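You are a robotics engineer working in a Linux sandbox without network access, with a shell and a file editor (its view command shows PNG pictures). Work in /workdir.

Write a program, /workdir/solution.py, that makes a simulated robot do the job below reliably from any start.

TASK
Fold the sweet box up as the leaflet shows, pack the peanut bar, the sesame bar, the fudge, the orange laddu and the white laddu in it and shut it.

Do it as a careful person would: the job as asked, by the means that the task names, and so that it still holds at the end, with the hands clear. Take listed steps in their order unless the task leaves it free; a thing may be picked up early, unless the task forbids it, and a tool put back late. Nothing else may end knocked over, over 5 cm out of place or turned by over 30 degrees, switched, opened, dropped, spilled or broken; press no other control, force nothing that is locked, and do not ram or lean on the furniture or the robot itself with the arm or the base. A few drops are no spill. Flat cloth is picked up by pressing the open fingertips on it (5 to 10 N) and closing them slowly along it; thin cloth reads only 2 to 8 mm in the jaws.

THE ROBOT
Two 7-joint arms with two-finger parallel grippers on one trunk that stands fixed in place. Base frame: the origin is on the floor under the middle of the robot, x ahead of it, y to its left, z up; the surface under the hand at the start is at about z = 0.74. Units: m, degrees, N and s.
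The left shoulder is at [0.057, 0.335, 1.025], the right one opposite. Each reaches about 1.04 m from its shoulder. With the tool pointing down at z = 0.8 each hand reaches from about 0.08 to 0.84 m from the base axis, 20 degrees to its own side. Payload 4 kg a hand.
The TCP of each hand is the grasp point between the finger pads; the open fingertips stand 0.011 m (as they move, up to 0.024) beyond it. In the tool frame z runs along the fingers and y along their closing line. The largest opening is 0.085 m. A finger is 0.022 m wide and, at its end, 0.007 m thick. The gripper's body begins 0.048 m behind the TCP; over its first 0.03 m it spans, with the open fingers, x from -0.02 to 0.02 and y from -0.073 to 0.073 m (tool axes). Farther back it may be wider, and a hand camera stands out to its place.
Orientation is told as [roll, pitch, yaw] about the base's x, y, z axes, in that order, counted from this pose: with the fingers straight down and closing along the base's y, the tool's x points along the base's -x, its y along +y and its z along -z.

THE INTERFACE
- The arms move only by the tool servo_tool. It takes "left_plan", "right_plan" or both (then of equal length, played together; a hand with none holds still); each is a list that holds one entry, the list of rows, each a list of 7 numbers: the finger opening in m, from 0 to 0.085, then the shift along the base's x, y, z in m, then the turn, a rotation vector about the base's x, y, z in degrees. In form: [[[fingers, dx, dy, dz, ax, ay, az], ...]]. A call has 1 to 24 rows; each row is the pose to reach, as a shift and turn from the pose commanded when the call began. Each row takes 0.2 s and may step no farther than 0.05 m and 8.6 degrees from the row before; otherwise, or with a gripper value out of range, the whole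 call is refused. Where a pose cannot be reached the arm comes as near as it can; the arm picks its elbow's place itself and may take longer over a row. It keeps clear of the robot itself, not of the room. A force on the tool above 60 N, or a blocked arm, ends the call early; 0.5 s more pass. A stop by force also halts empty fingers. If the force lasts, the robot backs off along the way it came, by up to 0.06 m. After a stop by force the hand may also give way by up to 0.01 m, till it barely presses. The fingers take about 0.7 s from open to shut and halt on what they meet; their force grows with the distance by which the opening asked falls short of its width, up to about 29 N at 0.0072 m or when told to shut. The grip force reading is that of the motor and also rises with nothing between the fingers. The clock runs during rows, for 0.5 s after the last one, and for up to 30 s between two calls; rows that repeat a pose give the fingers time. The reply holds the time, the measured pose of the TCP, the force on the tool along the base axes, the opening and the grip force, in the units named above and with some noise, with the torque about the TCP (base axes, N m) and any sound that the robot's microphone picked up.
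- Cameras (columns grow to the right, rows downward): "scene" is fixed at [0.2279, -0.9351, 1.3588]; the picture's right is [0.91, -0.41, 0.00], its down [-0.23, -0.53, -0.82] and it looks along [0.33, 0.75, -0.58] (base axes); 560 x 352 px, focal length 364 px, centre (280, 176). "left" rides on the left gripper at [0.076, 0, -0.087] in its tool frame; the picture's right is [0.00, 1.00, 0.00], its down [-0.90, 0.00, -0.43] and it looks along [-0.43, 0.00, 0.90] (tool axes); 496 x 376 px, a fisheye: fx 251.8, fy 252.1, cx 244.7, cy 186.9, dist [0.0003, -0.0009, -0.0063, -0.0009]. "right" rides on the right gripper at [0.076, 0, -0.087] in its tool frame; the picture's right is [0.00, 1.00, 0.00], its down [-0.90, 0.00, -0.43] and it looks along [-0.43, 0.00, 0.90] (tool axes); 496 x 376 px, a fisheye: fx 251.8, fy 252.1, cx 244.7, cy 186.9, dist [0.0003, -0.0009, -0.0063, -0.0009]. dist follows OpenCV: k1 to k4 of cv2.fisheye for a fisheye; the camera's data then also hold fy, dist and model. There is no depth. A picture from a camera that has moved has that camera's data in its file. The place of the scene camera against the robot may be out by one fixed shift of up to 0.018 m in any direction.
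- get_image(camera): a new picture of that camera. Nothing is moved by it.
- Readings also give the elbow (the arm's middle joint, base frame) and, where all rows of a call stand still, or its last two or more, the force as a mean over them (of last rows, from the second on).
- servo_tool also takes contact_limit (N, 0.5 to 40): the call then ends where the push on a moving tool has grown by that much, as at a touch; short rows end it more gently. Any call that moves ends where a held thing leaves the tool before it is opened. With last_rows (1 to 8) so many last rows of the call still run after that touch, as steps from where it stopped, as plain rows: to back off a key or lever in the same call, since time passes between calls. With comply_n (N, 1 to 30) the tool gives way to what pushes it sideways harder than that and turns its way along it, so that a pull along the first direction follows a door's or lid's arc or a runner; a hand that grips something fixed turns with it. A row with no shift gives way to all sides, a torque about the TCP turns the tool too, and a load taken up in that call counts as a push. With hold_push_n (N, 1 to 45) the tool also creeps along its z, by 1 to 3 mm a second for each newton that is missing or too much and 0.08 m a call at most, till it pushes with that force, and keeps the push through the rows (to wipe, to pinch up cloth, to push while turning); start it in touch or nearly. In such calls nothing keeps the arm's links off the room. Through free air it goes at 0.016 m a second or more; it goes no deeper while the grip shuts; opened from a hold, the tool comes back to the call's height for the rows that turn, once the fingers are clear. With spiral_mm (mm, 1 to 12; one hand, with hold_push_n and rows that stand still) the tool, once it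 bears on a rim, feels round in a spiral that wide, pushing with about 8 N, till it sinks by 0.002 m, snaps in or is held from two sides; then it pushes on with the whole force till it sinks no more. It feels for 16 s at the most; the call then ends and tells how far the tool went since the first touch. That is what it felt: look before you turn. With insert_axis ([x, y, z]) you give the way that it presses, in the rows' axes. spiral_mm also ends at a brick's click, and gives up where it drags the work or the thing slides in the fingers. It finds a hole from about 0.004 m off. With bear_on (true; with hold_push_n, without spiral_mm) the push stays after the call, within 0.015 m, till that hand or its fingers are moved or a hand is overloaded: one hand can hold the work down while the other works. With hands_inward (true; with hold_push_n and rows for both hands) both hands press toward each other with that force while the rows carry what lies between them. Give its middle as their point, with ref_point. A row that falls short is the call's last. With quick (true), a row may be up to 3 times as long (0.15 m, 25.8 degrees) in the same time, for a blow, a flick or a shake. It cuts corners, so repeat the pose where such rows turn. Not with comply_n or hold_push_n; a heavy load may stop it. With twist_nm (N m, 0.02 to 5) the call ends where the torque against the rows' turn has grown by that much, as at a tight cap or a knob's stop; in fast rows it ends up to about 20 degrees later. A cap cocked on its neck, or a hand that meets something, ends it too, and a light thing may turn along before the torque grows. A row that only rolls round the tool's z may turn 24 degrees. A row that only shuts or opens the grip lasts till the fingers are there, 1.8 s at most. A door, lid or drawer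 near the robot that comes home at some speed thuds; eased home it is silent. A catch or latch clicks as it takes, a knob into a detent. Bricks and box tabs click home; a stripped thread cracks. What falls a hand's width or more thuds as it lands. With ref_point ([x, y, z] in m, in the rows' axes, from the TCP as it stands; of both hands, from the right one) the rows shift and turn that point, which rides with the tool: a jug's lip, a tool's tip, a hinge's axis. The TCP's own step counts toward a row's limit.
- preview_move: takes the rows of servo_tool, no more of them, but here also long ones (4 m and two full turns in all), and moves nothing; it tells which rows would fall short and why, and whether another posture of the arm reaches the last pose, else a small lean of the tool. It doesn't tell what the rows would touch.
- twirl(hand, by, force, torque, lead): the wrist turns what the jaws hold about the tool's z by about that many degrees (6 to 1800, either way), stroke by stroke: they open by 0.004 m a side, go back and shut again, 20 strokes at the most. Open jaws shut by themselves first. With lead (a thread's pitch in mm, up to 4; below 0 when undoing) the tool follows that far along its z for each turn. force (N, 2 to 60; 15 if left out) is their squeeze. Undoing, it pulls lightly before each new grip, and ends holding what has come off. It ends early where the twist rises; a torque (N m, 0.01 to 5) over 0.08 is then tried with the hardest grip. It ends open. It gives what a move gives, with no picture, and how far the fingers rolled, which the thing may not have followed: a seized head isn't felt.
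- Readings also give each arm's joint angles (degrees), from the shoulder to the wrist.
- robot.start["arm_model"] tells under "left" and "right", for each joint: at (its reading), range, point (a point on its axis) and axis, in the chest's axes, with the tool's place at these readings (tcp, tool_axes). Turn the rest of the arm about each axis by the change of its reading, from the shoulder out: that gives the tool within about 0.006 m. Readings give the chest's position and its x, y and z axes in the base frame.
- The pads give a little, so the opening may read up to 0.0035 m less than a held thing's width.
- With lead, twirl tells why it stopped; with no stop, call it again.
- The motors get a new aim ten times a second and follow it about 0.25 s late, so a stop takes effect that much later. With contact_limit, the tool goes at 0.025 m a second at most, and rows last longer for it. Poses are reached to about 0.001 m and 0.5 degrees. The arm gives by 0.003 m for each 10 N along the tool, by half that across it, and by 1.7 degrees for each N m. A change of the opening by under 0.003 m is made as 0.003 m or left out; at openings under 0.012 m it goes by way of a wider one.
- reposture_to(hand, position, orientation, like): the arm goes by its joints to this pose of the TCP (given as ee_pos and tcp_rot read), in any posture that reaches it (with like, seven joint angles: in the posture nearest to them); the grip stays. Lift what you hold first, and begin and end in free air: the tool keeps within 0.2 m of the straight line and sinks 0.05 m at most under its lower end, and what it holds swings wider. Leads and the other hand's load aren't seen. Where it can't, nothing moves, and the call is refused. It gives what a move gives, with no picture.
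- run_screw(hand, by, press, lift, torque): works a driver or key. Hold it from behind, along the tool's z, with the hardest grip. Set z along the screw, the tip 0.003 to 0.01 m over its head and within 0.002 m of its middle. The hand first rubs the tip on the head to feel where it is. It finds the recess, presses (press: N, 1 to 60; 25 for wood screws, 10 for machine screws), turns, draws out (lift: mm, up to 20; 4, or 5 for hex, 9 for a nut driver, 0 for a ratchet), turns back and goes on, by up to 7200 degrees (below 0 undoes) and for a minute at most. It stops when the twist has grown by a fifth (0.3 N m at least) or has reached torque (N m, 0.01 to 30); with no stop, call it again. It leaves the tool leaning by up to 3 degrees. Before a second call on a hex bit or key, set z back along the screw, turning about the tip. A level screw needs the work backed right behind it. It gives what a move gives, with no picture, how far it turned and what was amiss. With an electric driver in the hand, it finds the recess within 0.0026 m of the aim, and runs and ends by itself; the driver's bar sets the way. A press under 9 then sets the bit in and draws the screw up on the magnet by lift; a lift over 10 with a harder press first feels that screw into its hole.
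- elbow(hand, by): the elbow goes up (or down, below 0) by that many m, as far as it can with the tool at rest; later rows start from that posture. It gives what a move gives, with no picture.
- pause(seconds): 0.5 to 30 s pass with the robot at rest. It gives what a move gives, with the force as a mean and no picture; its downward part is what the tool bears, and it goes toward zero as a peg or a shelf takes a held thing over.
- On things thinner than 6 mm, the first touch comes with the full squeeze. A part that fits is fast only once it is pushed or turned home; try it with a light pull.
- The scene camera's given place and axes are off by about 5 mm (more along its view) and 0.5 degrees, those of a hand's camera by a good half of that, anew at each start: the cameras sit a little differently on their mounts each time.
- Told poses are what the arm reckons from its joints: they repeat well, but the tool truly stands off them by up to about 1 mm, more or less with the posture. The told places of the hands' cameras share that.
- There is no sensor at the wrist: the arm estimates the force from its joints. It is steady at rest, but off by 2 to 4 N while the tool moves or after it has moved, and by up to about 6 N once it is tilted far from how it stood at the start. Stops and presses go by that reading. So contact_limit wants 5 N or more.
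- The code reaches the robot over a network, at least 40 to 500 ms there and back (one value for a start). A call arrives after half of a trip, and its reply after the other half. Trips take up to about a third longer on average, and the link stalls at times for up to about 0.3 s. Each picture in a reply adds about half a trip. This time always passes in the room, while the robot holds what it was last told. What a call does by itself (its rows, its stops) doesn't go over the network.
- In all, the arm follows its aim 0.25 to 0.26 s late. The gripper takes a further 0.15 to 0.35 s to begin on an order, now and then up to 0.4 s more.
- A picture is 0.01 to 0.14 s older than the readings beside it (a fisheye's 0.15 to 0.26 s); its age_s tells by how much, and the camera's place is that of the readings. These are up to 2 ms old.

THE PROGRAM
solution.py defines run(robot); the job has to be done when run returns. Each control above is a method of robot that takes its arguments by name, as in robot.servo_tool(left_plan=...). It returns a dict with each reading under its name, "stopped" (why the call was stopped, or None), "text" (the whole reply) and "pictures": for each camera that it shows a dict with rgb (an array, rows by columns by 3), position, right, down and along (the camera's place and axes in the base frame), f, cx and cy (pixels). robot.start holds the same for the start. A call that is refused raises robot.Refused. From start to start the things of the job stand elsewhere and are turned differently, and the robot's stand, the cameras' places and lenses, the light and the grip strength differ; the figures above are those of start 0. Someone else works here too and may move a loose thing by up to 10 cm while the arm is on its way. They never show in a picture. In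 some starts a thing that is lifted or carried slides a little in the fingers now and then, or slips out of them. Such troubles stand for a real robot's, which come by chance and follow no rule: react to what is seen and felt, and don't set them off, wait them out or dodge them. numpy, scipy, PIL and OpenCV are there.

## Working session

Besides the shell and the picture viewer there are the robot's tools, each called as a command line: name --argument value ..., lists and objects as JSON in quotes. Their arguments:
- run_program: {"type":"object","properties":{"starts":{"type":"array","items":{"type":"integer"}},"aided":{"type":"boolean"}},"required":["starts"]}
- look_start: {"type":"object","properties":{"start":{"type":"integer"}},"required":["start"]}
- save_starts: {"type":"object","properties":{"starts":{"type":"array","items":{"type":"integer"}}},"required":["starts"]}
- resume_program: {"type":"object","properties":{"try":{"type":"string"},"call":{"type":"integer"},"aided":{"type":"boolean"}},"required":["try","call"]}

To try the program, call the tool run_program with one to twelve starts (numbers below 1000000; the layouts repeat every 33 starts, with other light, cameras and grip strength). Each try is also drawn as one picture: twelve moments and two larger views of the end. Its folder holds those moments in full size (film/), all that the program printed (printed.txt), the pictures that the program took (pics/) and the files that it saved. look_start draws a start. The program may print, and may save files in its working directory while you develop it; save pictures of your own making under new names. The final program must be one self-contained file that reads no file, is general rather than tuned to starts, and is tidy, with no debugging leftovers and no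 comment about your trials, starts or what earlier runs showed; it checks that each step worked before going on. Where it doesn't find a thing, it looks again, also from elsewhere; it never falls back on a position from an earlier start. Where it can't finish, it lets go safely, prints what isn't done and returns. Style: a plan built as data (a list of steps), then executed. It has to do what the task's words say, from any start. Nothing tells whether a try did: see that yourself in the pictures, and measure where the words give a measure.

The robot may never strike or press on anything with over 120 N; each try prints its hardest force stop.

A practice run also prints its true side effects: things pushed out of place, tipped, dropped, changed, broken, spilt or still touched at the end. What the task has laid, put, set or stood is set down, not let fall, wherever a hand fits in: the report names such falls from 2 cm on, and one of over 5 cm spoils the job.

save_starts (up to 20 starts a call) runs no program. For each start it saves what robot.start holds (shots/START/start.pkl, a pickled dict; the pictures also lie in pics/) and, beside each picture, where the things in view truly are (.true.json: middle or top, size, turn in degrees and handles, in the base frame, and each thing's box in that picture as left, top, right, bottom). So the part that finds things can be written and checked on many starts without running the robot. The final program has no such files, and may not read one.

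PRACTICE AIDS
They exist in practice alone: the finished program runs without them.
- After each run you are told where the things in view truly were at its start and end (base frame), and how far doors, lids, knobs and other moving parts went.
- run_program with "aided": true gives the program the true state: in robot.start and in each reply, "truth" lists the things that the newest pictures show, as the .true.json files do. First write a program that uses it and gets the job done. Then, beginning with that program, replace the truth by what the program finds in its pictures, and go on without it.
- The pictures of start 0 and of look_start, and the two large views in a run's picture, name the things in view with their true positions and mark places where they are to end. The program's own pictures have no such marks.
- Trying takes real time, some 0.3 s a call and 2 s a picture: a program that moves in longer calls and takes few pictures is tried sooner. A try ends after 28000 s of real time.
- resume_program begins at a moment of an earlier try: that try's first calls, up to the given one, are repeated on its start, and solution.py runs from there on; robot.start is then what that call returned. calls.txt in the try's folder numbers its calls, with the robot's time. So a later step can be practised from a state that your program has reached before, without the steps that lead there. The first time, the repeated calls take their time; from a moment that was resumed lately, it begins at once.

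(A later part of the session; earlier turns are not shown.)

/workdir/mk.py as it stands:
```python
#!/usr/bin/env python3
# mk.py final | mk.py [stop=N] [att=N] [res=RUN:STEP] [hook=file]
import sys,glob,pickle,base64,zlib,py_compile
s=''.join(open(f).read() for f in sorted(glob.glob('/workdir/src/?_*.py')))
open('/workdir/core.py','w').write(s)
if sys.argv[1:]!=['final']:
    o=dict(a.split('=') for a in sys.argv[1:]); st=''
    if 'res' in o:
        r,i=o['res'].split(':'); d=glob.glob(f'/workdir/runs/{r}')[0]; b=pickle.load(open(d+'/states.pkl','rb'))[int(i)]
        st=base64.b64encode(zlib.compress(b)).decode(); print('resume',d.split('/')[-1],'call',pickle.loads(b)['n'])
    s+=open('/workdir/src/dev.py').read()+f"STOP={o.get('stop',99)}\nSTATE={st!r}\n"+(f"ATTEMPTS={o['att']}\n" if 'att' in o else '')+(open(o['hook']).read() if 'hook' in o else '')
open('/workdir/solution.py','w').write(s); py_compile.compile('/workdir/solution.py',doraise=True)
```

```bash
cd /workdir && ./st 074_start70 9 | head -80
```

```text
== 9 roll the inner wall in (call 106, t 172)
V112 0.67 at [ 584.8 -176. 0.2] err [0.6 0.8 0.2] nbe=6/-38 fbe=5/-36
113 roll_over:9 L18,129,76 fl(-1 3 -1) fr(2 0 21) *fw86 *wt5 *nfe88 *ffe89
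114 roll_over:11 L18,85,51 w62.8 g2 fl(-1 2 6) fr(2 0 21) *fw92 *wt57 *iw16 *ns81 *nfe105 *ffe103
115 roll_over:13 L17,76,20 *fw87 *wt52 *iw81 *ns86 *nfe89 *fs86 *ffe89
!! 115 stopped in row 12 (left hand): the held thing left the tool; the commanded pose is now the measured one
116 roll_over:13 L18,85,15 w25.4 g6 R-2,-62,5 fr(0 -2 24) *iw106
117 roll_in:9 L18,92,13 w10.9 g7 fl(-3 0 2) fr(0 -2 23) *fw90 *wt56 *iw121
118 roll_in:11 L18,93,12 w9.4 g29 fl(-1 -3 -1) fr(0 -2 24)
119 roll_in:16 R-61,90,69 *wt59
120 roll_in:19 L19,94,12 w9.4 g29 fl(-2 2 6) R-62,91,58 fr(-4 -2 19)
121 roll_in:19 L19,94,12 w9.4 g29 fl(-1 3 6) R-61,91,58 fr(-6 -4 30)
122 roll_in:19 L19,94,12 w9.4 g30 fl(0 3 6) R-61,92,57 fr(-8 -6 39)
123 roll_in:19 L19,94,12 w9.4 g29 fl(0 3 6) R-61,92,58 fr(-3 -2 19)
124 roll_in:19 L18,94,8 w11.3 g13 fl(0 4 1) R-60,91,56 fr(-6 -9 37) *wt70 *iw108
125 roll_in:19 L19,94,7 fl(-1 3 0) R-59,92,56 fr(-5 -5 38)
126 roll_in:19 L19,95,7 w9.4 g39 fl(0 4 -2) R-59,91,55 fr(-5 -6 37) *fs88
127 roll_in:20 R-29,-60,109 *box2,0,-0
128 roll_in:21 L19,94,89 w32.4 g1 *fw87 *wt53 *iw94 *box2,16,0
V130 0.28 at [ 575.9 -158.2 1.6] err [-11.3 1.8 1.6] fw=88/87 ns=91/88 nfe=89/89 nbe=6/-38 ffe=89/89
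V130 0.29 at [ 575.7 -158.2 1.6] err [-11.5 1.8 1.6] nbe=6/-38
XX 130 roll the inner wall in: the box isn't where it was
132 let_go:9 L19,94,168 R-19,-74,187 *fw50 *wt41 *iw71 *nfe83 *fs83 *ffe82 *box2,8,-0
133 find_box:5 L-66,130,168 R-68,-170,169
V135 0.70 at [ 587.5 -168.2 0.1] err [0.3 0.1 0.1] fw=49/50 ns=85/85 nfe=89/83 nbe=7/-38
V135 0.70 at [ 587.5 -168.2 0.1] err [0.4 0.1 0.1] nfe=89/83 nbe=7/-38
136 lay_straight:3 L0,60,89 R0,-230,90
V138 0.63 at [ 587. -167.7 0.2] err [-0.3 0.4 0.1] fw=63/50 nfe=89/83 ffe=89/82
V138 0.62 at [ 587. -167.7 0.2] err [-0.3 0.4 0.1] fw=63/50 nfe=89/83 ffe=89/82
139 lay_straight:9 L0,60,11 R1,-230,10 *fw47
140 lay_straight:15 L1,59,3 fl(-4 4 10) R1,-230,2 fr(-7 0 15)
141 lay_straight:16 L-1,40,3 fl(-1 6 13) R-1,-248,2 fr(2 6 14) *box-1,-17,0
142 lay_straight:3 L0,60,90 R0,-230,89
V144 0.70 at [ 586.2 -185.1 0. ] err [ 0.6 0.5 -0.3] fw=42/47 nfe=89/82 ffe=89/80
V144 0.69 at [ 586.2 -185.1 0. ] err [ 0.6 0.5 -0.3] nfe=89/82 ffe=89/80
V151 0.66 at [ 587.3 -187.2 0.4] err [ 1.5 -1.6 0.2] nfe=89/82 nbe=7/-38 ffe=89/80 fbe=6/-36
152 roll_over:9 L19,75,52 w61.6 g2 fl(-2 8 0) fr(0 0 24) *fw91 *wt37 *iw66 *ns82 *nfe95 *ffe95
153 roll_over:13 L20,84,22 w31.6 g30 fl(2 2 5) fr(0 0 24) *iw109 *ns85 *nfe90 *ffe90
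154 roll_in:9 L20,90,20 w18.3 g28 fl(0 4 8) fr(0 0 24) *wt49 *iw115 *fs87
155 roll_in:11 L20,95,19 w9.4 g21 fl(0 3 6) fr(0 0 24) *wt59 *iw120 *ns88
156 roll_in:16 fl(0 3 7) R-62,91,69
157 roll_in:19 L21,94,19 w9.4 g21 fl(-2 6 14) R-61,91,58 fr(-3 -1 18)
158 roll_in:19 L21,94,17 w9.7 g11 fl(-1 6 11) R-60,89,55 fr(-3 -4 23) *wt81 *iw100
!! 158 heard: click, click
159 roll_in:20 fl(-2 5 11) R-30,-60,110
160 roll_in:21 L18,94,89
V162 0.63 at [ 582.1 -183.9 0.8] err [-3.5 2.9 0.6] fw=91/90 ns=93/89 nbe=7/-38 fbe=6/-36
```

```bash
cd /workdir && ./mk.py final && wc solution.py && grep -n -i "truth\|pickle\|open(\|savez\|imwrite\|start [0-9]\|run0\|todo\|debug" solution.py; sed -n 1,420p solution.py
```

```text
 1688 10556 85732 solution.py
"""Folds the sweet box, packs the five sweets in it and shuts it.

Lengths are in mm and angles in degrees. The table frame is the robot's base
frame with z = 0 on the table top. The box frame has its origin under the
middle of the box's floor, y toward the front wall and the lid at -y.

A hand pose is (x, y, z, yaw, lean x, lean y, opening): the point between the
fingertips, the turn about the tool, and the way that the wrist leans.
"""
import itertools
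import re
from collections import namedtuple
from contextlib import suppress

import cv2
import numpy as np
from scipy.optimize import least_squares
from scipy.spatial.transform import Rotation


class Trouble(Exception):
    """A step did not come off."""


def require(condition, complaint):
    if not condition:
        raise Trouble(complaint)


def sin(angle):
    return np.sin(np.radians(angle))


def cos(angle):
    return np.cos(np.radians(angle))


def heading(angle):
    return np.array([cos(angle), sin(angle)])


def bearing(way):
    return np.degrees(np.arctan2(way[1], way[0]))


def wrap(angle, period=360):
    return (angle + period / 2) % period - period / 2


def turned(points, angle):
    return np.asarray(points, float) @ np.array([heading(angle), heading(angle + 90)])


def rotation(vector):
    return cv2.Rodrigues(np.radians(np.asarray(vector, float)))[0]


def sweep(first, last, step):
    return np.linspace(first, last, int(np.ceil(abs(last - first) / step)) + 1)


# ---------------------------------------------------------------- the arms

HANDS = ("left", "right")
TABLE_ORIGIN = np.array([0.0, 0.0, 740.0])
SHOULDER = {"left": np.array([60.0, 330.0, 285.0]), "right": np.array([60.0, -330.0, 285.0])}
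UPPER_ARM, FOREARM, WRIST_TO_TCP = 421.0, 314.0, 310.0
WRIST_RANGE = (260.0, 718.0)
ELBOW_OUT = [-30, 36, -66, 84, 33, 80, 144]
TOOL_DOWN = np.diag([-1.0, 1.0, -1.0])
OPEN = 85.0
FINGER_HALF_WIDTH = 11.0
FINGER_THICKNESS = 6.5
ROW_SHIFT, ROW_TURN, ROWS_PER_CALL = 46.0, 8.3, 24
MOST_GIVE = 24.0


def pose(x, y, z, yaw=0, lean=(0, 0), opening=0):
    return np.array([x, y, z, yaw, *lean, opening], float)


def shifted(q, x=0, y=0, z=0, opening=None):
    return np.r_[q[:3] + (x, y, z), q[3:6], q[6] if opening is None else opening]


def at_height(q, z):
    return shifted(q, z=z - q[2])


def tool_axes(q):
    return rotation((-q[5], q[4], 0)) @ rotation((0, 0, q[3])) @ TOOL_DOWN


def attitude(turn, about):
    """The yaw (near `about`) and the lean of a tool that is turned so from pointing down."""
    up = turn[:, 2]
    lean = up[:2] / max(np.hypot(*up[:2]), 1e-9) * np.degrees(np.arccos(min(up[2], 1)))
    level = rotation((lean[1], -lean[0], 0)) @ turn
    return about + wrap(bearing(level[:, 0]) - about), lean


def tip_length(opening):
    """How far the fingertips stand beyond the TCP; they swing on links."""
    return np.sqrt(57.5 ** 2 - (opening / 2 - 5.7) ** 2) - 33


def tcp_of(q):
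    return q[:3] - tool_axes(q)[:, 2] * tip_length(q[6])


def wrist_of(hand, q):
    """The way from the shoulder to the wrist."""
    return tcp_of(q) - WRIST_TO_TCP * tool_axes(q)[:, 2] - SHOULDER[hand]


def stretch(hand, q):
    return np.linalg.norm(wrist_of(hand, q))


def corner(side, other_side, opposite):
    """The angle between two sides of a triangle."""
    cosine = (side ** 2 + other_side ** 2 - opposite ** 2) / (2 * side * other_side)
    return np.degrees(np.arccos(np.clip(cosine, -1, 1)))


def wrist_bend(hand, q):
    """The least angle between forearm and tool, wherever the elbow is. A straight wrist may spin round."""
    span = stretch(hand, q)
    return np.degrees(np.arccos(tool_axes(q)[:, 2] @ wrist_of(hand, q) / span)) - corner(FOREARM, span, UPPER_ARM)


def shoulder_bend(hand, q):
    """The least angle of the upper arm from upright, wherever the elbow is. An upright one may spin round."""
    span = stretch(hand, q)
    return np.degrees(np.arccos(wrist_of(hand, q)[2] / span)) - corner(UPPER_ARM, span, FOREARM)


def first_in_reach(hand, poses):
    """The first of the poses that the hand reaches with ease, or else the last."""
    return next((q for q in poses if stretch(hand, q) < WRIST_RANGE[1] - 10), poses[-1])


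def at_arms_length(x, distance):
    """The y at which a point at this x lies so far to the right of the left shoulder."""
    return SHOULDER["left"][1] - np.sqrt(distance ** 2 - (x - SHOULDER["left"][0]) ** 2)


def can_lift(hand, q):
    """Whether the hand reaches a pose and above it, with the last joint well within its range."""
    return (all(WRIST_RANGE[0] < stretch(hand, shifted(q, z=z)) < WRIST_RANGE[1] for z in (0, 70))
            and abs(abs(q[3] - bearing(q[:3] - SHOULDER[hand])) - 155) < 147)


def hand_balls(q):
    """Balls that cover the fingers, the camera and the wrist: their centres and radii."""
    half = q[6] / 2
    balls = [(0, 0, *ball) for ball in ((100, 38), (140, 45), (190, 47), (240, 47), (290, 50), (335, 60))]
    for x, y, back, radius in ((0, half + 3, 8, 12), (0, half + 3, 28, 12), (0, half + 16, 52, 16),
                               (0, 30 + 0.66 * half, 75, 18), (0, 45, 100, 20), (80, 25, 115, 28)):
        balls += [(x, y, back, radius), (x, -y, back, radius)]
    balls = np.array(balls)
    return balls[:, :3] * (1, 1, -1) @ tool_axes(q).T + q[:3], balls[:, 3]


def gap_between(left, right):
    (a, a_radii), (b, b_radii) = hand_balls(left), hand_balls(right)
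    return np.min(np.linalg.norm(a[:, None] - b, axis=2) - a_radii[:, None] - b_radii)


class Arms:
    """Moves the hands through poses of the table frame."""

    def __init__(self, robot):
        self.robot = robot
        self.reading = robot.start
        self.aim = {hand: self.measured(hand) for hand in HANDS}
        self.clicks = 0

    def get_ready(self):
        """Brings both arms into a posture that leaves their joints room for the whole job."""
        for hand, y in zip(HANDS, (0.25, -0.25)):
            for position in ([0.5, y, 1.02], [0.58, y, 1.08], [0.48, 1.4 * y, 1.1]):
                with suppress(self.robot.Refused):
                    self.reading = self.robot.reposture_to(hand=hand, position=position, orientation=[0, 0, 0],
                                                           like=ELBOW_OUT)
                    break
            self.aim[hand] = self.measured(hand)

    def is_twisted(self):
        """Whether a shoulder, an elbow or a wrist has swung over to its other side."""
        strayed = np.abs(np.subtract([self.reading[hand + "_joint angles"] for hand in HANDS], ELBOW_OUT))
        return np.any(strayed[:, [1, 2, 4, 5]] > (66, 120, 120, 80))

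    def measured(self, hand, opening=None):
        reading = self.reading
        if opening is None:
            opening = min(OPEN, 1000 * reading[hand + "_width"])
        turn = Rotation.from_euler("xyz", reading[hand + "_tcp_rot"], degrees=True).as_matrix()
        about = (reading[hand + "_joint angles"][6] - 135) * (1 if hand == "right" else -1)
        tcp = 1000 * np.array(reading[hand + "_ee_pos"]) - TABLE_ORIGIN
        return pose(*(tcp - turn[:, 2] * tip_length(opening)), *attitude(turn, about), opening)

    def settle(self, hand):
        """Takes up, in free air, an error that a stop under load has left in the aim."""
        goal = self.aim[hand]
        for at_rest in (False, True):
            here = self.measured(hand, goal[6])
            if np.linalg.norm((here - goal)[:3]) > 2.2:
                self.aim[hand] = here if at_rest else goal
                self.move({hand: [goal] * 2})

    def force(self, hand):
        return np.array(self.reading[hand + "_contact_force"])

    def grip_force(self, hand):
        return self.reading[hand + "_gripper_force"]

    def rows(self, paths, step):
        """Cuts the paths, which are played side by side, into rows short enough."""
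        rows = [{hand: self.aim[hand] for hand in paths}]
        for i in range(max(map(len, paths.values()))):
            legs = {hand: (rows[-1][hand], path[min(i, len(path) - 1)]) for hand, path in paths.items()}
            count = max(max(np.linalg.norm((b - a)[:3]) / step,
                            np.linalg.norm(tcp_of(b) - tcp_of(a)) / ROW_SHIFT,
                            (abs(b[3] - a[3]) + np.linalg.norm((b - a)[4:6])) / ROW_TURN)
                        for a, b in legs.values())
            count = max(1, int(np.ceil(count - 1e-6)))
            rows += [{hand: a + (b - a) * (k + 1) / count for hand, (a, b) in legs.items()}
                     for k in range(count)]
        return rows[1:]

    def move(self, paths, step=42, **options):
        """Plays the paths, at most `step` a row. Returns why it was stopped, or None."""
        rows = self.rows(paths, step)
        while rows:
            batch, before = rows[:ROWS_PER_CALL], dict(self.aim)
            plans = {hand + "_plan": [[self.servo_row(hand, row[hand]) for row in batch]] for hand in batch[0]}
            self.reading = self.robot.servo_tool(**plans, **options)
            self.aim.update(batch[-1])
            text, stopped = self.reading["text"], self.reading["stopped"]
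            self.clicks += sum(line.count("click") for line in text.splitlines() if "heard" in line)
            if not stopped and "out of reach" not in text:
                rows = rows[ROWS_PER_CALL:]
                continue
            for hand in HANDS if stopped else paths:
                self.aim[hand] = self.measured(hand, self.aim[hand][6])
            row = re.search(r"stopped in row (\d+)", text)
            if "left the tool" not in text:
                return str(stopped or "out of reach")
            # Card that gives way between the fingers counts as a lost load too: go on, and let the cameras tell.
            rows = [{**before, **rest} for rest in rows[min(int(row[1]) if row else len(batch), len(rows) - 1):]]
        return None

    def servo_row(self, hand, q):
        start = self.aim[hand]
        turn = Rotation.from_matrix(tool_axes(q) @ tool_axes(start).T).as_rotvec(degrees=True)
        return np.r_[np.clip(q[6], 0, OPEN) / 1000, (tcp_of(q) - tcp_of(start)) / 1000, turn].tolist()


# ------------------------------------------------------------- the cameras

WOOD = np.array([128.0, 88.0, 70.0], np.float32)
# A camera's errors: shift (3), turn (3), zoom in percent, and how far bright edges spread in pixels.
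CAMERA_DOUBT = np.array([3.0, 3.0, 4.0, 0.4, 0.4, 0.4, 0.6, 0.5])


def sample(image, pixels, outside=0):
    pixels = np.asarray(pixels, np.float32)
    return cv2.remap(image, pixels[..., 0], pixels[..., 1], cv2.INTER_LINEAR, borderValue=outside)


def disc(radius):
    return cv2.getStructuringElement(cv2.MORPH_ELLIPSE, (2 * radius + 1,) * 2)


def grid(xs, ys, z):
    return np.stack(np.broadcast_arrays(xs[:, None], ys[None, :], float(z)), -1)


class View:
    """A picture of a hand's fisheye camera, its colours balanced on the table's wood."""

    def __init__(self, hand, picture, gain, errors):
        self.hand = hand
        self.picture = picture
        self.correct(errors)
        self.rgb = picture["rgb"].astype(np.float32) * gain
        red, green, blue = cv2.split(cv2.GaussianBlur(self.rgb, (0, 0), 0.7))
        self.yellowness = green - blue
        self.card = ((green - blue > 0.33 * green + 8) & (green < 1.1 * red)).astype(np.float32)
        smooth = cv2.morphologyEx(self.yellowness, cv2.MORPH_CLOSE, disc(6))
        seam = (self.yellowness < 0.65 * smooth) * cv2.morphologyEx(self.card, cv2.MORPH_CLOSE, disc(6))
        self.cut = self.card + 8 * cv2.GaussianBlur(seam, (0, 0), 2.5)
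        self.wood = ((red > 1.17 * green) & (red < 1.9 * green) & (blue > 0.62 * green)
                     & (red > 50) & (green < 165)).astype(np.float32)
        black = ((red < 1.3 * blue + 4) & (red < 75)).astype(np.uint8)
        black = cv2.dilate(cv2.morphologyEx(black, cv2.MORPH_OPEN, disc(3)), disc(4))
        self.clear = 1 - black.astype(np.float32)

    def correct(self, errors):
        picture = self.picture
        axes = np.array([picture["right"], picture["down"], picture["along"]])
        self.at = 1000 * np.array(picture["position"]) - TABLE_ORIGIN + errors[:3] @ axes
        self.axes = rotation(errors[3:6]) @ axes
        self.focal = np.array([picture["f"], picture["fy"]]) * (1 + errors[6] / 100)
        self.centre = np.array([picture["cx"], picture["cy"]])
        self.spread = errors[7]

    def distortion(self, angle):
        return np.polyval([*self.picture["dist"][::-1], 1], angle ** 2)

    def project(self, points):
        seen = (points - self.at) @ self.axes.T
        aside = np.hypot(seen[..., 0], seen[..., 1]) + 1e-9
        angle = np.minimum(np.arctan2(aside, seen[..., 2]), 1.5)
        return seen[..., :2] * (angle * self.distortion(angle) / aside)[..., None] * self.focal + self.centre

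    def rays(self, pixels):
        flat = (pixels - self.centre) / self.focal
        radius = np.linalg.norm(flat, axis=1) + 1e-9
        angle = radius
        for _ in range(4):
            angle = radius / self.distortion(np.minimum(angle, 1.5))
        return np.c_[flat * (np.sin(angle) / radius)[:, None], np.cos(angle)] @ self.axes


def colour_gain(hand, pictures):
    """The factors that give the table the same colour in every camera and light."""
    colours = []
    for picture in pictures:
        view = View(hand, picture, np.ones(3, np.float32), np.zeros(8))
        pixels = view.project(grid(sweep(530, 760, 6), sweep(-650, 380, 6), 0))
        colours.append(sample(view.rgb, pixels)[np.linalg.norm(pixels - view.centre, axis=-1) < 220])
    colours = np.concatenate(colours)
    red, green, blue = colours.T
    wood = (red > 1.15 * green) & (red > 60) & (blue > 0.55 * green)
    require(wood.sum() > 100, "the table isn't in view")
    return WOOD / np.median(colours[wood], axis=0)


def near_edge(views):
    """The x at which the floor gives way to the table's redder wood."""
    xs, steps = sweep(250, 618, 4), 0
    for view in views:
        pixels = view.project(grid(xs, sweep(-650, 520, 4), 0))
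        rgb, bare = sample(view.rgb, pixels) + 1, sample(view.clear * (1 - view.card), pixels) > 0.9
        redness = np.clip(rgb[..., 0] / rgb[..., 1], 1.1, 1.35)
        steps += np.sum((redness[3:] - redness[:-3]) * bare[3:] * bare[:-3], axis=1)
    return xs[np.argmax(steps)] + 5


def card_evidence(views, points):
    """How much the views speak for card at these points (above 0) or against it."""
    votes, count = 0, 0
    for view in views:
        pixels = view.project(points)
        clear = sample(view.clear, pixels)
        votes, count = votes + clear * (2 * sample(view.card, pixels) - 1), count + clear
    return (votes + 0.4 * np.abs(votes)) / np.maximum(count, 1)


# ----------------------------------------------------------------- the box

CARD = 3.0
SIDE_X, EAR_Y, WALL_Y = 91.5, 93.3, 96.6
WALL_HEIGHT, LID_LENGTH, FLAP_LENGTH = 51.0, 183.0, 42.0

# A panel of the flat blank hangs on its parent by a crease through `hinge`, and lies toward `out`.
Panel = namedtuple("Panel", "parent hinge out outline")


def mirrored(outline, sx=-1, sy=1):
    return [(sx * x, sy * y) for x, y in outline]


def symmetric(half):
    return half + mirrored(half)[::-1]


def make_panels():
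    side = [(91.5, -93.3), (142.7, -93.3), (142.7, 93.3), (91.5, 93.3)]
    ear = [(94.5, 93.3), (140.5, 93.3), (140.5, 133), (130, 152.5), (94.5, 152.5)]
    wing = [(86.8, -155), (96, -158), (106, -166), (117, -181), (128, -201), (128, -307), (86.8, -323)]
    inner = [(89, 154.3), (86.5, 202.5), (67, 202.5), (64, 205.5), (35, 205.5), (32, 202.5)]
    panels = {
        "floor": (None, (0, 0), (1, 0), symmetric([(91.5, -96.6), (91.5, 96.6)])),
        "front wall": ("floor", (0, 96.6), (0, 1), symmetric([(92.5, 96.6), (92.5, 147.6)])),
        "wall top": ("front wall", (0, 147.6), (0, 1), symmetric([(89, 147.6), (89, 154.3)])),
        "inner wall": ("wall top", (0, 154.3), (0, 1), symmetric(inner)),
        "back wall": ("floor", (0, -96.6), (0, -1), symmetric([(90.5, -96.6), (90.5, -147.5)])),
        "lid": ("back wall", (0, -147.5), (0, -1), symmetric([(86.8, -147.5), (86.8, -330.5)])),
        "flap": ("lid", (0, -330.5), (0, -1), symmetric([(81, -330.5), (69, -372.5)])),
    }
    for end, sx in (("near", -1), ("far", 1)):
        panels[end + " side"] = ("floor", (sx * 91.5, 0), (sx, 0), mirrored(side, sx))
        panels[end + " front ear"] = (end + " side", (0, 93.3), (0, 1), mirrored(ear, sx))
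        panels[end + " back ear"] = (end + " side", (0, -93.3), (0, -1), mirrored(ear, sx, -1))
        panels[end + " wing"] = ("lid", (sx * 86.8, 0), (sx, 0), mirrored(wing, sx))
    return {name: Panel(parent, *(np.array(part, float) for part in parts))
            for name, (parent, *parts) in panels.items()}


PANELS = make_panels()
NAMES = list(PANELS)
CREASES = NAMES[1:]
HELD_BY_TABS = {"near side": 89.0, "far side": 89.0, "near front ear": 89.0, "far front ear": 89.0,
                "front wall": 89.0, "wall top": 85.0, "inner wall": 95.0}
NOTHING, CUT_EDGE = -1, -2
MAP_CORNER, MAP_SCALE = np.array([-150.0, -380.0]), 3


def make_panel_map():
    """A raster of the flat blank that holds each panel's number."""
    raster = np.full((300 * MAP_SCALE, 592 * MAP_SCALE), NOTHING, np.int16)
    for number, panel in enumerate(PANELS.values()):
        corners = (panel.outline - MAP_CORNER)[:, ::-1] * MAP_SCALE
        cv2.fillPoly(raster, [corners.astype(np.int32)], number)
    return raster
```

run_program --starts '[110,111,112,113,114,115,116,117,118,119,120,121]' --aided false

```text
start 110: the program ran to its end; ended at 634 s after 365 calls; force stops 0; side effects: none; picture: runs/075_start110/film.png
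truly, at the start (base frame, m): sweet box middle [0.61, -0.193, 0.741], turned 147.0 degrees; peanut bar middle [0.835, 0.095, 0.75], turned 15.0 degrees; sweet box inside top [0.609, -0.194, 0.743], turned 147.0 degrees; sesame bar middle [0.545, 0.177, 0.75], turned -168.0 degrees; fudge middle [0.545, 0.054, 0.751], turned -153.0 degrees; orange laddu middle [0.63, 0.093, 0.756], turned -47.0 degrees; white laddu middle [0.724, 0.192, 0.756], turned 73.0 degrees; sweet box right back ear middle [0.446, -0.231, 0.741], turned to 0.0 degrees (shut 90.0, open 0.0); sweet box right side middle [0.512, -0.129, 0.741], turned to 0.0 degrees (shut 90.0, open 0.0); sweet box back wall middle [0.544, -0.295, 0.741], turned to -0.0 degrees (shut 90.0, open 0.0); sweet box right lid wing middle [0.388, -0.338, 0.741], turned to 0.0 degrees (shut 90.0, open 0.0); sweet box right front ear middle [0.579, -0.026, 0.741], turned to -0.0 degrees (shut 90.0, open 0.0); sweet box lid middle [0.48, -0.393, 0.741], turned to 0.0 degrees (shut 90.0, open 0.0); sweet box front wall middle [0.677, -0.09, 0.741], turned to -0.0 degrees (shut 90.0, open 0.0); sweet box wall top middle [0.693, -0.066, 0.741], turned to -0.0 degrees (shut 90.0, open 0.0); sweet box left back ear middle [0.642, -0.359, 0.741], turned to 0.0 degrees (shut 90.0, open 0.0)
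truly, at the end (base frame, m): sweet box inside top [0.521, -0.154, 0.743], turned 180.0 degrees; sweet box wall top middle [0.522, -0.058, 0.793], turned to 89.8 degrees (shut 90.0, open 0.0); sweet box front wall middle [0.522, -0.055, 0.767], turned to 89.4 degrees (shut 90.0, open 0.0); sweet box inner wall middle [0.522, -0.062, 0.767], turned to 89.4 degrees (shut 90.0, open 0.0); sweet box lid flap middle [0.522, -0.067, 0.768], turned to 86.3 degrees (shut 90.0, open 0.0); sweet box back wall middle [0.521, -0.25, 0.767], turned to 87.6 degrees (shut 90.0, open 0.0); sweet box lid middle [0.521, -0.159, 0.791], turned to 93.5 degrees (shut 90.0, open 0.0); sweet box right lid wing middle [0.435, -0.156, 0.771], turned to 93.4 degrees (shut 90.0, open 0.0); sweet box right side middle [0.43, -0.152, 0.767], turned to 89.4 degrees (shut 90.0, open 0.0); sweet box left lid wing middle [0.608, -0.156, 0.771], turned to 89.5 degrees (shut 90.0, open 0.0); sweet box left side middle [0.613, -0.152, 0.767], turned to 89.4 degrees (shut 90.0, open 0.0)
truly, parts that move: sweet box right back ear turns from 90 (shut) to 0 (open) degrees: 0 at the start, -78.9 to 172 on the way, 89.5 at the end; sweet box right side turns from 90 (shut) to 0 (open) degrees: 0 at the start, 0 to 161.6 on the way, 89.4 at the end; sweet box back wall turns from 90 (shut) to 0 (open) degrees: -0 at the start, -1.2 to 90.5 on the way, 87.6 at the end; sweet box right lid wing turns from 90 (shut) to 0 (open) degrees: 0 at the start, 0 to 172 on the way, 93.4 at the end; sweet box right front ear turns from 90 (shut) to 0 (open) degrees: -0 at the start, -78.9 to 134 on the way, 89.6 at the end; sweet box lid turns from 90 (shut) to 0 (open) degrees: 0 at the start, -1.2 to 93.5 on the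 way, 93.5 at the end; sweet box front wall turns from 90 (shut) to 0 (open) degrees: -0 at the start, -0 to 91.8 on the way, 89.4 at the end; sweet box wall top turns from 90 (shut) to 0 (open) degrees: -0 at the start, -0 to 92.7 on the way, 89.8 at the end
pack the orange laddu: the orange laddu has been moved
The box is folded, packed and shut.

start 111: the program ran to its end; ended at 685 s after 356 calls; force stops 0; side effects: none; picture: runs/075_start111/film.png
truly, at the start (base frame, m): sweet box middle [0.61, -0.121, 0.741], turned -166.0 degrees; peanut bar middle [0.764, 0.16, 0.75], turned 173.0 degrees; sweet box inside top [0.61, -0.123, 0.743], turned -166.0 degrees; sesame bar middle [0.612, 0.336, 0.75], turned 102.0 degrees; fudge middle [0.662, 0.15, 0.751], turned 88.0 degrees; orange laddu middle [0.57, 0.168, 0.756], turned -120.0 degrees; white laddu middle [0.795, 0.31, 0.756], turned -38.0 degrees; sweet box right side middle [0.496, -0.15, 0.741], turned to 0.0 degrees (shut 90.0, open 0.0); sweet box right front ear middle [0.466, -0.031, 0.741], turned to -0.0 degrees (shut 90.0, open 0.0); sweet box right back ear middle [0.526, -0.268, 0.741], turned to 0.0 degrees (shut 90.0, open 0.0); sweet box front wall middle [0.579, -0.002, 0.741], turned to -0.0 degrees (shut 90.0, open 0.0); sweet box wall top middle [0.572, 0.025, 0.741], turned to -0.0 degrees (shut 90.0, open 0.0); sweet box back wall middle [0.64, -0.239, 0.741], turned to -0.0 degrees (shut 90.0, open 0.0); sweet box inner wall middle [0.565, 0.053, 0.741], turned to 0.0 degrees (shut 90.0, open 0.0); sweet box right lid wing middle [0.566, -0.383, 0.741], turned to 0.0 degrees (shut 90.0, open 0.0); sweet box left side middle [0.723, -0.092, 0.741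], turned to 0.0 degrees (shut 90.0, open 0.0)
truly, at the end (base frame, m): sweet box inside top [0.569, -0.109, 0.743], turned -180.0 degrees; sweet box wall top middle [0.568, -0.014, 0.792], turned to 90.6 degrees (shut 90.0, open 0.0); sweet box front wall middle [0.568, -0.011, 0.767], turned to 89.4 degrees (shut 90.0, open 0.0); sweet box inner wall middle [0.569, -0.018, 0.767], turned to 88.6 degrees (shut 90.0, open 0.0); sweet box lid flap middle [0.569, -0.022, 0.768], turned to 86.3 degrees (shut 90.0, open 0.0); sweet box back wall middle [0.569, -0.205, 0.767], turned to 87.6 degrees (shut 90.0, open 0.0); sweet box lid middle [0.569, -0.115, 0.791], turned to 93.4 degrees (shut 90.0, open 0.0); sweet box right lid wing middle [0.482, -0.112, 0.771], turned to 91.9 degrees (shut 90.0, open 0.0); sweet box right side middle [0.477, -0.108, 0.767], turned to 89.4 degrees (shut 90.0, open 0.0); sweet box left lid wing middle [0.655, -0.111, 0.771], turned to 90.9 degrees (shut 90.0, open 0.0); sweet box left side middle [0.66, -0.107, 0.767], turned to 89.4 degrees (shut 90.0, open 0.0); leaflet middle [0.923, -0.04, 0.873], turned -95.0 degrees
truly, parts that move: sweet box right side turns from 90 (shut) to 0 (open) degrees: 0 at the start, 0 to 161.4 on the way, 89.4 at the end; sweet box right front ear turns from 90 (shut) to 0 (open) degrees: -0 at the start, -77.8 to 133.1 on the way, 89.6 at the end; sweet box right back ear turns from 90 (shut) to 0 (open) degrees: 0 at the start, -77.8 to 172 on the way, 89.7 at the end; sweet box front wall turns from 90 (shut) to 0 (open) degrees: -0 at the start, -0 to 91.4 on the way, 89.4 at the end; sweet box wall top turns from 90 (shut) to 0 (open) degrees: -0 at the start, -0 to 92.4 on the way, 90.6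 at the end; sweet box back wall turns from 90 (shut) to 0 (open) degrees: -0 at the start, -0.9 to 90.5 on the way, 87.6 at the end; sweet box inner wall turns from 90 (shut) to 0 (open) degrees: 0 at the start, 0 to 109.2 on the way, 88.6 at the end; sweet box right lid wing turns from 90 (shut) to 0 (open) degrees: 0 at the start, 0 to 168.9 on the way, 91.9 at the end
The box is folded, packed and shut.

start 112: the program ran to its end; ended at 629 s after 377 calls; force stops 0; side effects: none; picture: runs/075_start112/film.png
truly, at the start (base frame, m): sweet box middle [0.7, -0.206, 0.741], turned 159.0 degrees; peanut bar middle [0.737, 0.055, 0.75], turned 90.0 degrees; sweet box inside top [0.7, -0.207, 0.743], turned 159.0 degrees; sesame bar middle [0.658, 0.149, 0.75], turned -75.0 degrees; fudge middle [0.598, 0.008, 0.751], turned -83.0 degrees; orange laddu middle [0.742, 0.242, 0.756], turned -30.0 degrees; white laddu middle [0.516, -0.055, 0.756], turned 72.0 degrees; sweet box right back ear middle [0.548, -0.279, 0.741], turned to 0.0 degrees (shut 90.0, open 0.0); sweet box right side middle [0.59, -0.165, 0.741], turned to 0.0 degrees (shut 90.0, open 0.0); sweet box right lid wing middle [0.515, -0.396, 0.741], turned to 0.0 degrees (shut 90.0, open 0.0); sweet box back wall middle [0.657, -0.32, 0.741], turned to -0.0 degrees (shut 90.0, open 0.0); sweet box right front ear middle [0.634, -0.05, 0.741], turned to -0.0 degrees (shut 90.0, open 0.0); sweet box lid middle [0.616, -0.43, 0.741], turned to 0.0 degrees (shut 90.0, open 0.0); sweet box front wall middle [0.743, -0.091, 0.741], turned to -0.0 degrees (shut 90.0, open 0.0); sweet box wall top middle [0.753, -0.064, 0.741], turned to -0.0 degrees (shut 90.0, open 0.0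); sweet box left back ear middle [0.767, -0.361, 0.741], turned to 0.0 degrees (shut 90.0, open 0.0)
truly, at the end (base frame, m): sweet box inside top [0.57, -0.114, 0.743], turned 180.0 degrees; sweet box wall top middle [0.57, -0.018, 0.793], turned to 86.2 degrees (shut 90.0, open 0.0); sweet box front wall middle [0.57, -0.015, 0.767], turned to 89.4 degrees (shut 90.0, open 0.0); sweet box inner wall middle [0.57, -0.022, 0.768], turned to 93.0 degrees (shut 90.0, open 0.0); sweet box lid flap middle [0.57, -0.026, 0.769], turned to 86.9 degrees (shut 90.0, open 0.0); sweet box back wall middle [0.569, -0.209, 0.767], turned to 87.9 degrees (shut 90.0, open 0.0); sweet box lid middle [0.57, -0.119, 0.791], turned to 92.9 degrees (shut 90.0, open 0.0); sweet box right lid wing middle [0.484, -0.115, 0.771], turned to 95.2 degrees (shut 90.0, open 0.0); sweet box right side middle [0.478, -0.112, 0.767], turned to 89.4 degrees (shut 90.0, open 0.0); sweet box left lid wing middle [0.657, -0.116, 0.771], turned to 89.6 degrees (shut 90.0, open 0.0); sweet box left side middle [0.661, -0.112, 0.767], turned to 89.4 degrees (shut 90.0, open 0.0)
truly, parts that move: sweet box right back ear turns from 90 (shut) to 0 (open) degrees: 0 at the start, -76.7 to 172 on the way, 89.5 at the end; sweet box right side turns from 90 (shut) to 0 (open) degrees: 0 at the start, 0 to 161.2 on the way, 89.4 at the end; sweet box right lid wing turns from 90 (shut) to 0 (open) degrees: 0 at the start, 0 to 172 on the way, 95.2 at the end; sweet box back wall turns from 90 (shut) to 0 (open) degrees: -0 at the start, -1.1 to 90.5 on the way, 87.9 at the end; sweet box right front ear turns from 90 (shut) to 0 (open) degrees: -0 at the start, -76.8 to 133.5 on the way, 89.6 at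 the end; sweet box lid turns from 90 (shut) to 0 (open) degrees: 0 at the start, -1.1 to 92.9 on the way, 92.9 at the end; sweet box front wall turns from 90 (shut) to 0 (open) degrees: -0 at the start, -0 to 92.3 on the way, 89.4 at the end; sweet box wall top turns from 90 (shut) to 0 (open) degrees: -0 at the start, -0 to 88.3 on the way, 86.2 at the end
The box is folded, packed and shut.

start 113: the program ran to its end; ended at 754 s after 360 calls; force stops 0; side effects: none; picture: runs/075_start113/film.png
truly, at the start (base frame, m): sweet box middle [0.555, -0.199, 0.741], turned 166.0 degrees; peanut bar middle [0.788, 0.193, 0.75], turned 167.0 degrees; sweet box inside top [0.555, -0.2, 0.743], turned 166.0 degrees; sesame bar middle [0.486, 0.15, 0.75], turned -178.0 degrees; fudge middle [0.663, 0.147, 0.751], turned 1.0 degrees; orange laddu middle [0.654, 0.063, 0.756], turned 148.0 degrees; white laddu middle [0.575, 0.159, 0.756], turned -80.0 degrees; sweet box right side middle [0.441, -0.171, 0.741], turned to -0.0 degrees (shut 90.0, open 0.0); sweet box right back ear middle [0.412, -0.289, 0.741], turned to 0.0 degrees (shut 90.0, open 0.0); sweet box right front ear middle [0.47, -0.052, 0.741], turned to -0.0 degrees (shut 90.0, open 0.0); sweet box back wall middle [0.526, -0.318, 0.741], turned to -0.0 degrees (shut 90.0, open 0.0); sweet box front wall middle [0.584, -0.08, 0.741], turned to -0.0 degrees (shut 90.0, open 0.0); sweet box wall top middle [0.591, -0.052, 0.741], turned to -0.0 degrees (shut 90.0, open 0.0); sweet box right lid wing middle [0.393, -0.409, 0.741], turned to 0.0 degrees (shut 90.0, open 0.0); sweet box inner wall middle [0.598, -0.024, 0.741], turned to -0.0 degrees (shut 90.0, open 0.0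); sweet box left side middle [0.669, -0.227, 0.741], turned to 0.0 degrees (shut 90.0, open 0.0)
truly, at the end (base frame, m): sweet box inside top [0.518, -0.154, 0.743], turned 180.0 degrees; sweet box wall top middle [0.518, -0.059, 0.792], turned to 91.3 degrees (shut 90.0, open 0.0); sweet box front wall middle [0.518, -0.055, 0.767], turned to 89.4 degrees (shut 90.0, open 0.0); sweet box lid flap middle [0.518, -0.067, 0.769], turned to 86.6 degrees (shut 90.0, open 0.0); sweet box inner wall middle [0.518, -0.063, 0.767], turned to 87.9 degrees (shut 90.0, open 0.0); sweet box back wall middle [0.518, -0.25, 0.767], turned to 87.6 degrees (shut 90.0, open 0.0); sweet box lid middle [0.518, -0.159, 0.791], turned to 93.1 degrees (shut 90.0, open 0.0); sweet box right lid wing middle [0.434, -0.156, 0.771], turned to 97.0 degrees (shut 90.0, open 0.0); sweet box right side middle [0.427, -0.152, 0.767], turned to 89.5 degrees (shut 90.0, open 0.0); sweet box left lid wing middle [0.605, -0.156, 0.771], turned to 90.9 degrees (shut 90.0, open 0.0); sweet box left side middle [0.61, -0.152, 0.767], turned to 89.5 degrees (shut 90.0, open 0.0); leaflet middle [0.909, -0.18, 0.873], turned -98.0 degrees
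truly, parts that move: sweet box right side turns from 90 (shut) to 0 (open) degrees: -0 at the start, -0 to 161.5 on the way, 89.5 at the end; sweet box right back ear turns from 90 (shut) to 0 (open) degrees: 0 at the start, -78.9 to 172 on the way, 89.5 at the end; sweet box right front ear turns from 90 (shut) to 0 (open) degrees: -0 at the start, -78.9 to 133.5 on the way, 89.6 at the end; sweet box back wall turns from 90 (shut) to 0 (open) degrees: -0 at the start, -1 to 90.5 on the way, 87.6 at the end; sweet box front wall turns from 90 (shut) to 0 (open) degrees: -0 at the start, -0 to 91.5 on the way, 89.4 at the end; sweet box wall top turns from 90 (shut) to 0 (open) degrees: -0 at the start, -0 to 92.9 on the way, 91.3 at the end; sweet box right lid wing turns from 90 (shut) to 0 (open) degrees: 0 at the start, 0 to 172 on the way, 97 at the end; sweet box inner wall turns from 90 (shut) to 0 (open) degrees: -0 at the start, -0 to 109.4 on the way, 87.9 at the end
The box is folded, packed and shut.

start 114: the program ran to its end; ended at 556 s after 344 calls; force stops 0; side effects: none; picture: runs/075_start114/film.png
truly, at the start (base frame, m): sweet box middle [0.565, -0.124, 0.741], turned 167.0 degrees; peanut bar middle [0.622, 0.189, 0.75], turned 13.0 degrees; sweet box inside top [0.565, -0.126, 0.743], turned 167.0 degrees; sesame bar middle [0.734, 0.282, 0.75], turned 45.0 degrees; fudge middle [0.511, 0.165, 0.751], turned -131.0 degrees; orange laddu middle [0.751, 0.032, 0.756], turned -104.0 degrees; white laddu middle [0.734, 0.182, 0.756], turned 123.0 degrees; sweet box right side middle [0.451, -0.097, 0.741], turned to 0.0 degrees (shut 90.0, open 0.0); sweet box right back ear middle [0.423, -0.216, 0.741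], turned to 0.0 degrees (shut 90.0, open 0.0); sweet box right front ear middle [0.479, 0.022, 0.741], turned to -0.0 degrees (shut 90.0, open 0.0); sweet box back wall middle [0.537, -0.243, 0.741], turned to -0.0 degrees (shut 90.0, open 0.0); sweet box front wall middle [0.593, -0.005, 0.741], turned to -0.0 degrees (shut 90.0, open 0.0); sweet box inner wall middle [0.606, 0.05, 0.741], turned to 0.0 degrees (shut 90.0, open 0.0); sweet box wall top middle [0.6, 0.023, 0.741], turned to -0.0 degrees (shut 90.0, open 0.0); sweet box left side middle [0.679, -0.151, 0.741], turned to 0.0 degrees (shut 90.0, open 0.0); sweet box right lid wing middle [0.405, -0.336, 0.741], turned to 0.0 degrees (shut 90.0, open 0.0)
truly, at the end (base frame, m): sweet box inside top [0.52, -0.154, 0.743], turned -180.0 degrees; sweet box wall top middle [0.519, -0.059, 0.793], turned to 87.9 degrees (shut 90.0, open 0.0); sweet box front wall middle [0.519, -0.056, 0.767], turned to 89.4 degrees (shut 90.0, open 0.0); sweet box inner wall middle [0.519, -0.063, 0.768], turned to 91.3 degrees (shut 90.0, open 0.0); sweet box lid flap middle [0.519, -0.067, 0.769], turned to 86.6 degrees (shut 90.0, open 0.0); sweet box back wall middle [0.52, -0.25, 0.767], turned to 87.6 degrees (shut 90.0, open 0.0); sweet box lid middle [0.52, -0.16, 0.791], turned to 93.2 degrees (shut 90.0, open 0.0); sweet box right lid wing middle [0.434, -0.157, 0.771], turned to 93.7 degrees (shut 90.0, open 0.0); sweet box right side middle [0.428, -0.153, 0.767], turned to 89.4 degrees (shut 90.0, open 0.0); sweet box left lid wing middle [0.607, -0.156, 0.771], turned to 89.0 degrees (shut 90.0, open 0.0); sweet box left side middle [0.611, -0.152, 0.767], turned to 89.4 degrees (shut 90.0, open 0.0)
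truly, parts that move: sweet box right side turns from 90 (shut) to 0 (open) degrees: 0 at the start, 0 to 161.5 on the way, 89.4 at the end; sweet box right back ear turns from 90 (shut) to 0 (open) degrees: 0 at the start, -78.9 to 172 on the way, 89.6 at the end; sweet box right front ear turns from 90 (shut) to 0 (open) degrees: -0 at the start, -78.9 to 133.2 on the way, 89.6 at the end; sweet box back wall turns from 90 (shut) to 0 (open) degrees: -0 at the start, -1 to 90.5 on the way, 87.6 at the end; sweet box front wall turns from 90 (shut) to 0 (open) degrees: -0 at the start, -0 to 91.8 on the way, 89.4 at the end; sweet box inner wall turns from 90 (shut) to 0 (open) degrees: 0 at the start, 0 to 121.4 on the way, 91.3 at the end; sweet box wall top turns from 90 (shut) to 0 (open) degrees: -0 at the start, -0 to 90.8 on the way, 87.9 at the end; sweet box left side turns from 90 (shut) to 0 (open) degrees: 0 at the start, 0 to 160.9 on the way, 89.4 at the end
The box is folded, packed and shut.

start 115: the program ran to its end; ended at 569 s after 359 calls; force stops 0; side effects: none; picture: runs/075_start115/film.png
truly, at the start (base frame, m): sweet box middle [0.584, -0.238, 0.741], turned -144.0 degrees; peanut bar middle [0.792, -0.013, 0.75], turned -168.0 degrees; sweet box inside top [0.585, -0.24, 0.743], turned -144.0 degrees; sesame bar middle [0.66, 0.057, 0.75], turned -141.0 degrees; fudge middle [0.623, 0.208, 0.751], turned 151.0 degrees; orange laddu middle [0.506, 0.028, 0.756], turned 53.0 degrees; white laddu middle [0.497, 0.117, 0.756], turned -111.0 degrees; sweet box right side middle [0.489, -0.306, 0.741], turned to 0.0 degrees (shut 90.0, open 0.0); sweet box right front ear middle [0.417, -0.207, 0.741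], turned to -0.0 degrees (shut 90.0, open 0.0); sweet box front wall middle [0.512, -0.139, 0.741], turned to -0.0 degrees (shut 90.0, open 0.0); sweet box wall top middle [0.496, -0.115, 0.741], turned to -0.0 degrees (shut 90.0, open 0.0); sweet box right back ear middle [0.56, -0.405, 0.741], turned to 0.0 degrees (shut 90.0, open 0.0); sweet box inner wall middle [0.479, -0.092, 0.741], turned to 0.0 degrees (shut 90.0, open 0.0); sweet box back wall middle [0.655, -0.337, 0.741], turned to -0.0 degrees (shut 90.0, open 0.0); sweet box left side middle [0.679, -0.17, 0.741], turned to 0.0 degrees (shut 90.0, open 0.0); sweet box left front ear middle [0.607, -0.07, 0.741], turned to -0.0 degrees (shut 90.0, open 0.0)
truly, at the end (base frame, m): sweet box inside top [0.522, -0.158, 0.743], turned 180.0 degrees; sweet box wall top middle [0.522, -0.063, 0.793], turned to 90.1 degrees (shut 90.0, open 0.0); sweet box front wall middle [0.522, -0.059, 0.767], turned to 89.4 degrees (shut 90.0, open 0.0); sweet box inner wall middle [0.522, -0.066, 0.767], turned to 89.1 degrees (shut 90.0, open 0.0); sweet box lid flap middle [0.522, -0.071, 0.769], turned to 86.5 degrees (shut 90.0, open 0.0); sweet box back wall middle [0.522, -0.254, 0.767], turned to 87.6 degrees (shut 90.0, open 0.0); sweet box lid middle [0.522, -0.163, 0.791], turned to 93.2 degrees (shut 90.0, open 0.0); sweet box right lid wing middle [0.436, -0.16, 0.771], turned to 90.2 degrees (shut 90.0, open 0.0); sweet box right side middle [0.431, -0.156, 0.767], turned to 89.4 degrees (shut 90.0, open 0.0); sweet box left lid wing middle [0.61, -0.16, 0.771], turned to 89.0 degrees (shut 90.0, open 0.0); sweet box left side middle [0.614, -0.156, 0.767], turned to 89.4 degrees (shut 90.0, open 0.0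)
truly, parts that move: sweet box right side turns from 90 (shut) to 0 (open) degrees: 0 at the start, 0 to 161.7 on the way, 89.4 at the end; sweet box right front ear turns from 90 (shut) to 0 (open) degrees: -0 at the start, -78.9 to 133.1 on the way, 89.6 at the end; sweet box front wall turns from 90 (shut) to 0 (open) degrees: -0 at the start, -0 to 91.9 on the way, 89.4 at the end; sweet box wall top turns from 90 (shut) to 0 (open) degrees: -0 at the start, -0 to 93 on the way, 90.1 at the end; sweet box right back ear turns from 90 (shut) to 0 (open) degrees: 0 at the start, -78.9 to 172 on the way, 89.4 at the end; sweet box inner wall turns from 90 (shut) to 0 (open) degrees: 0 at the start, 0 to 120.8 on the way, 89.1 at the end; sweet box back wall turns from 90 (shut) to 0 (open) degrees: -0 at the start, -1.2 to 90.5 on the way, 87.6 at the end; sweet box left side turns from 90 (shut) to 0 (open) degrees: 0 at the start, 0 to 161.4 on the way, 89.4 at the end
The box is folded, packed and shut.

start 116: the program ran to its end; ended at 723 s after 395 calls; force stops 0; side effects: none; picture: runs/075_start116/film.png
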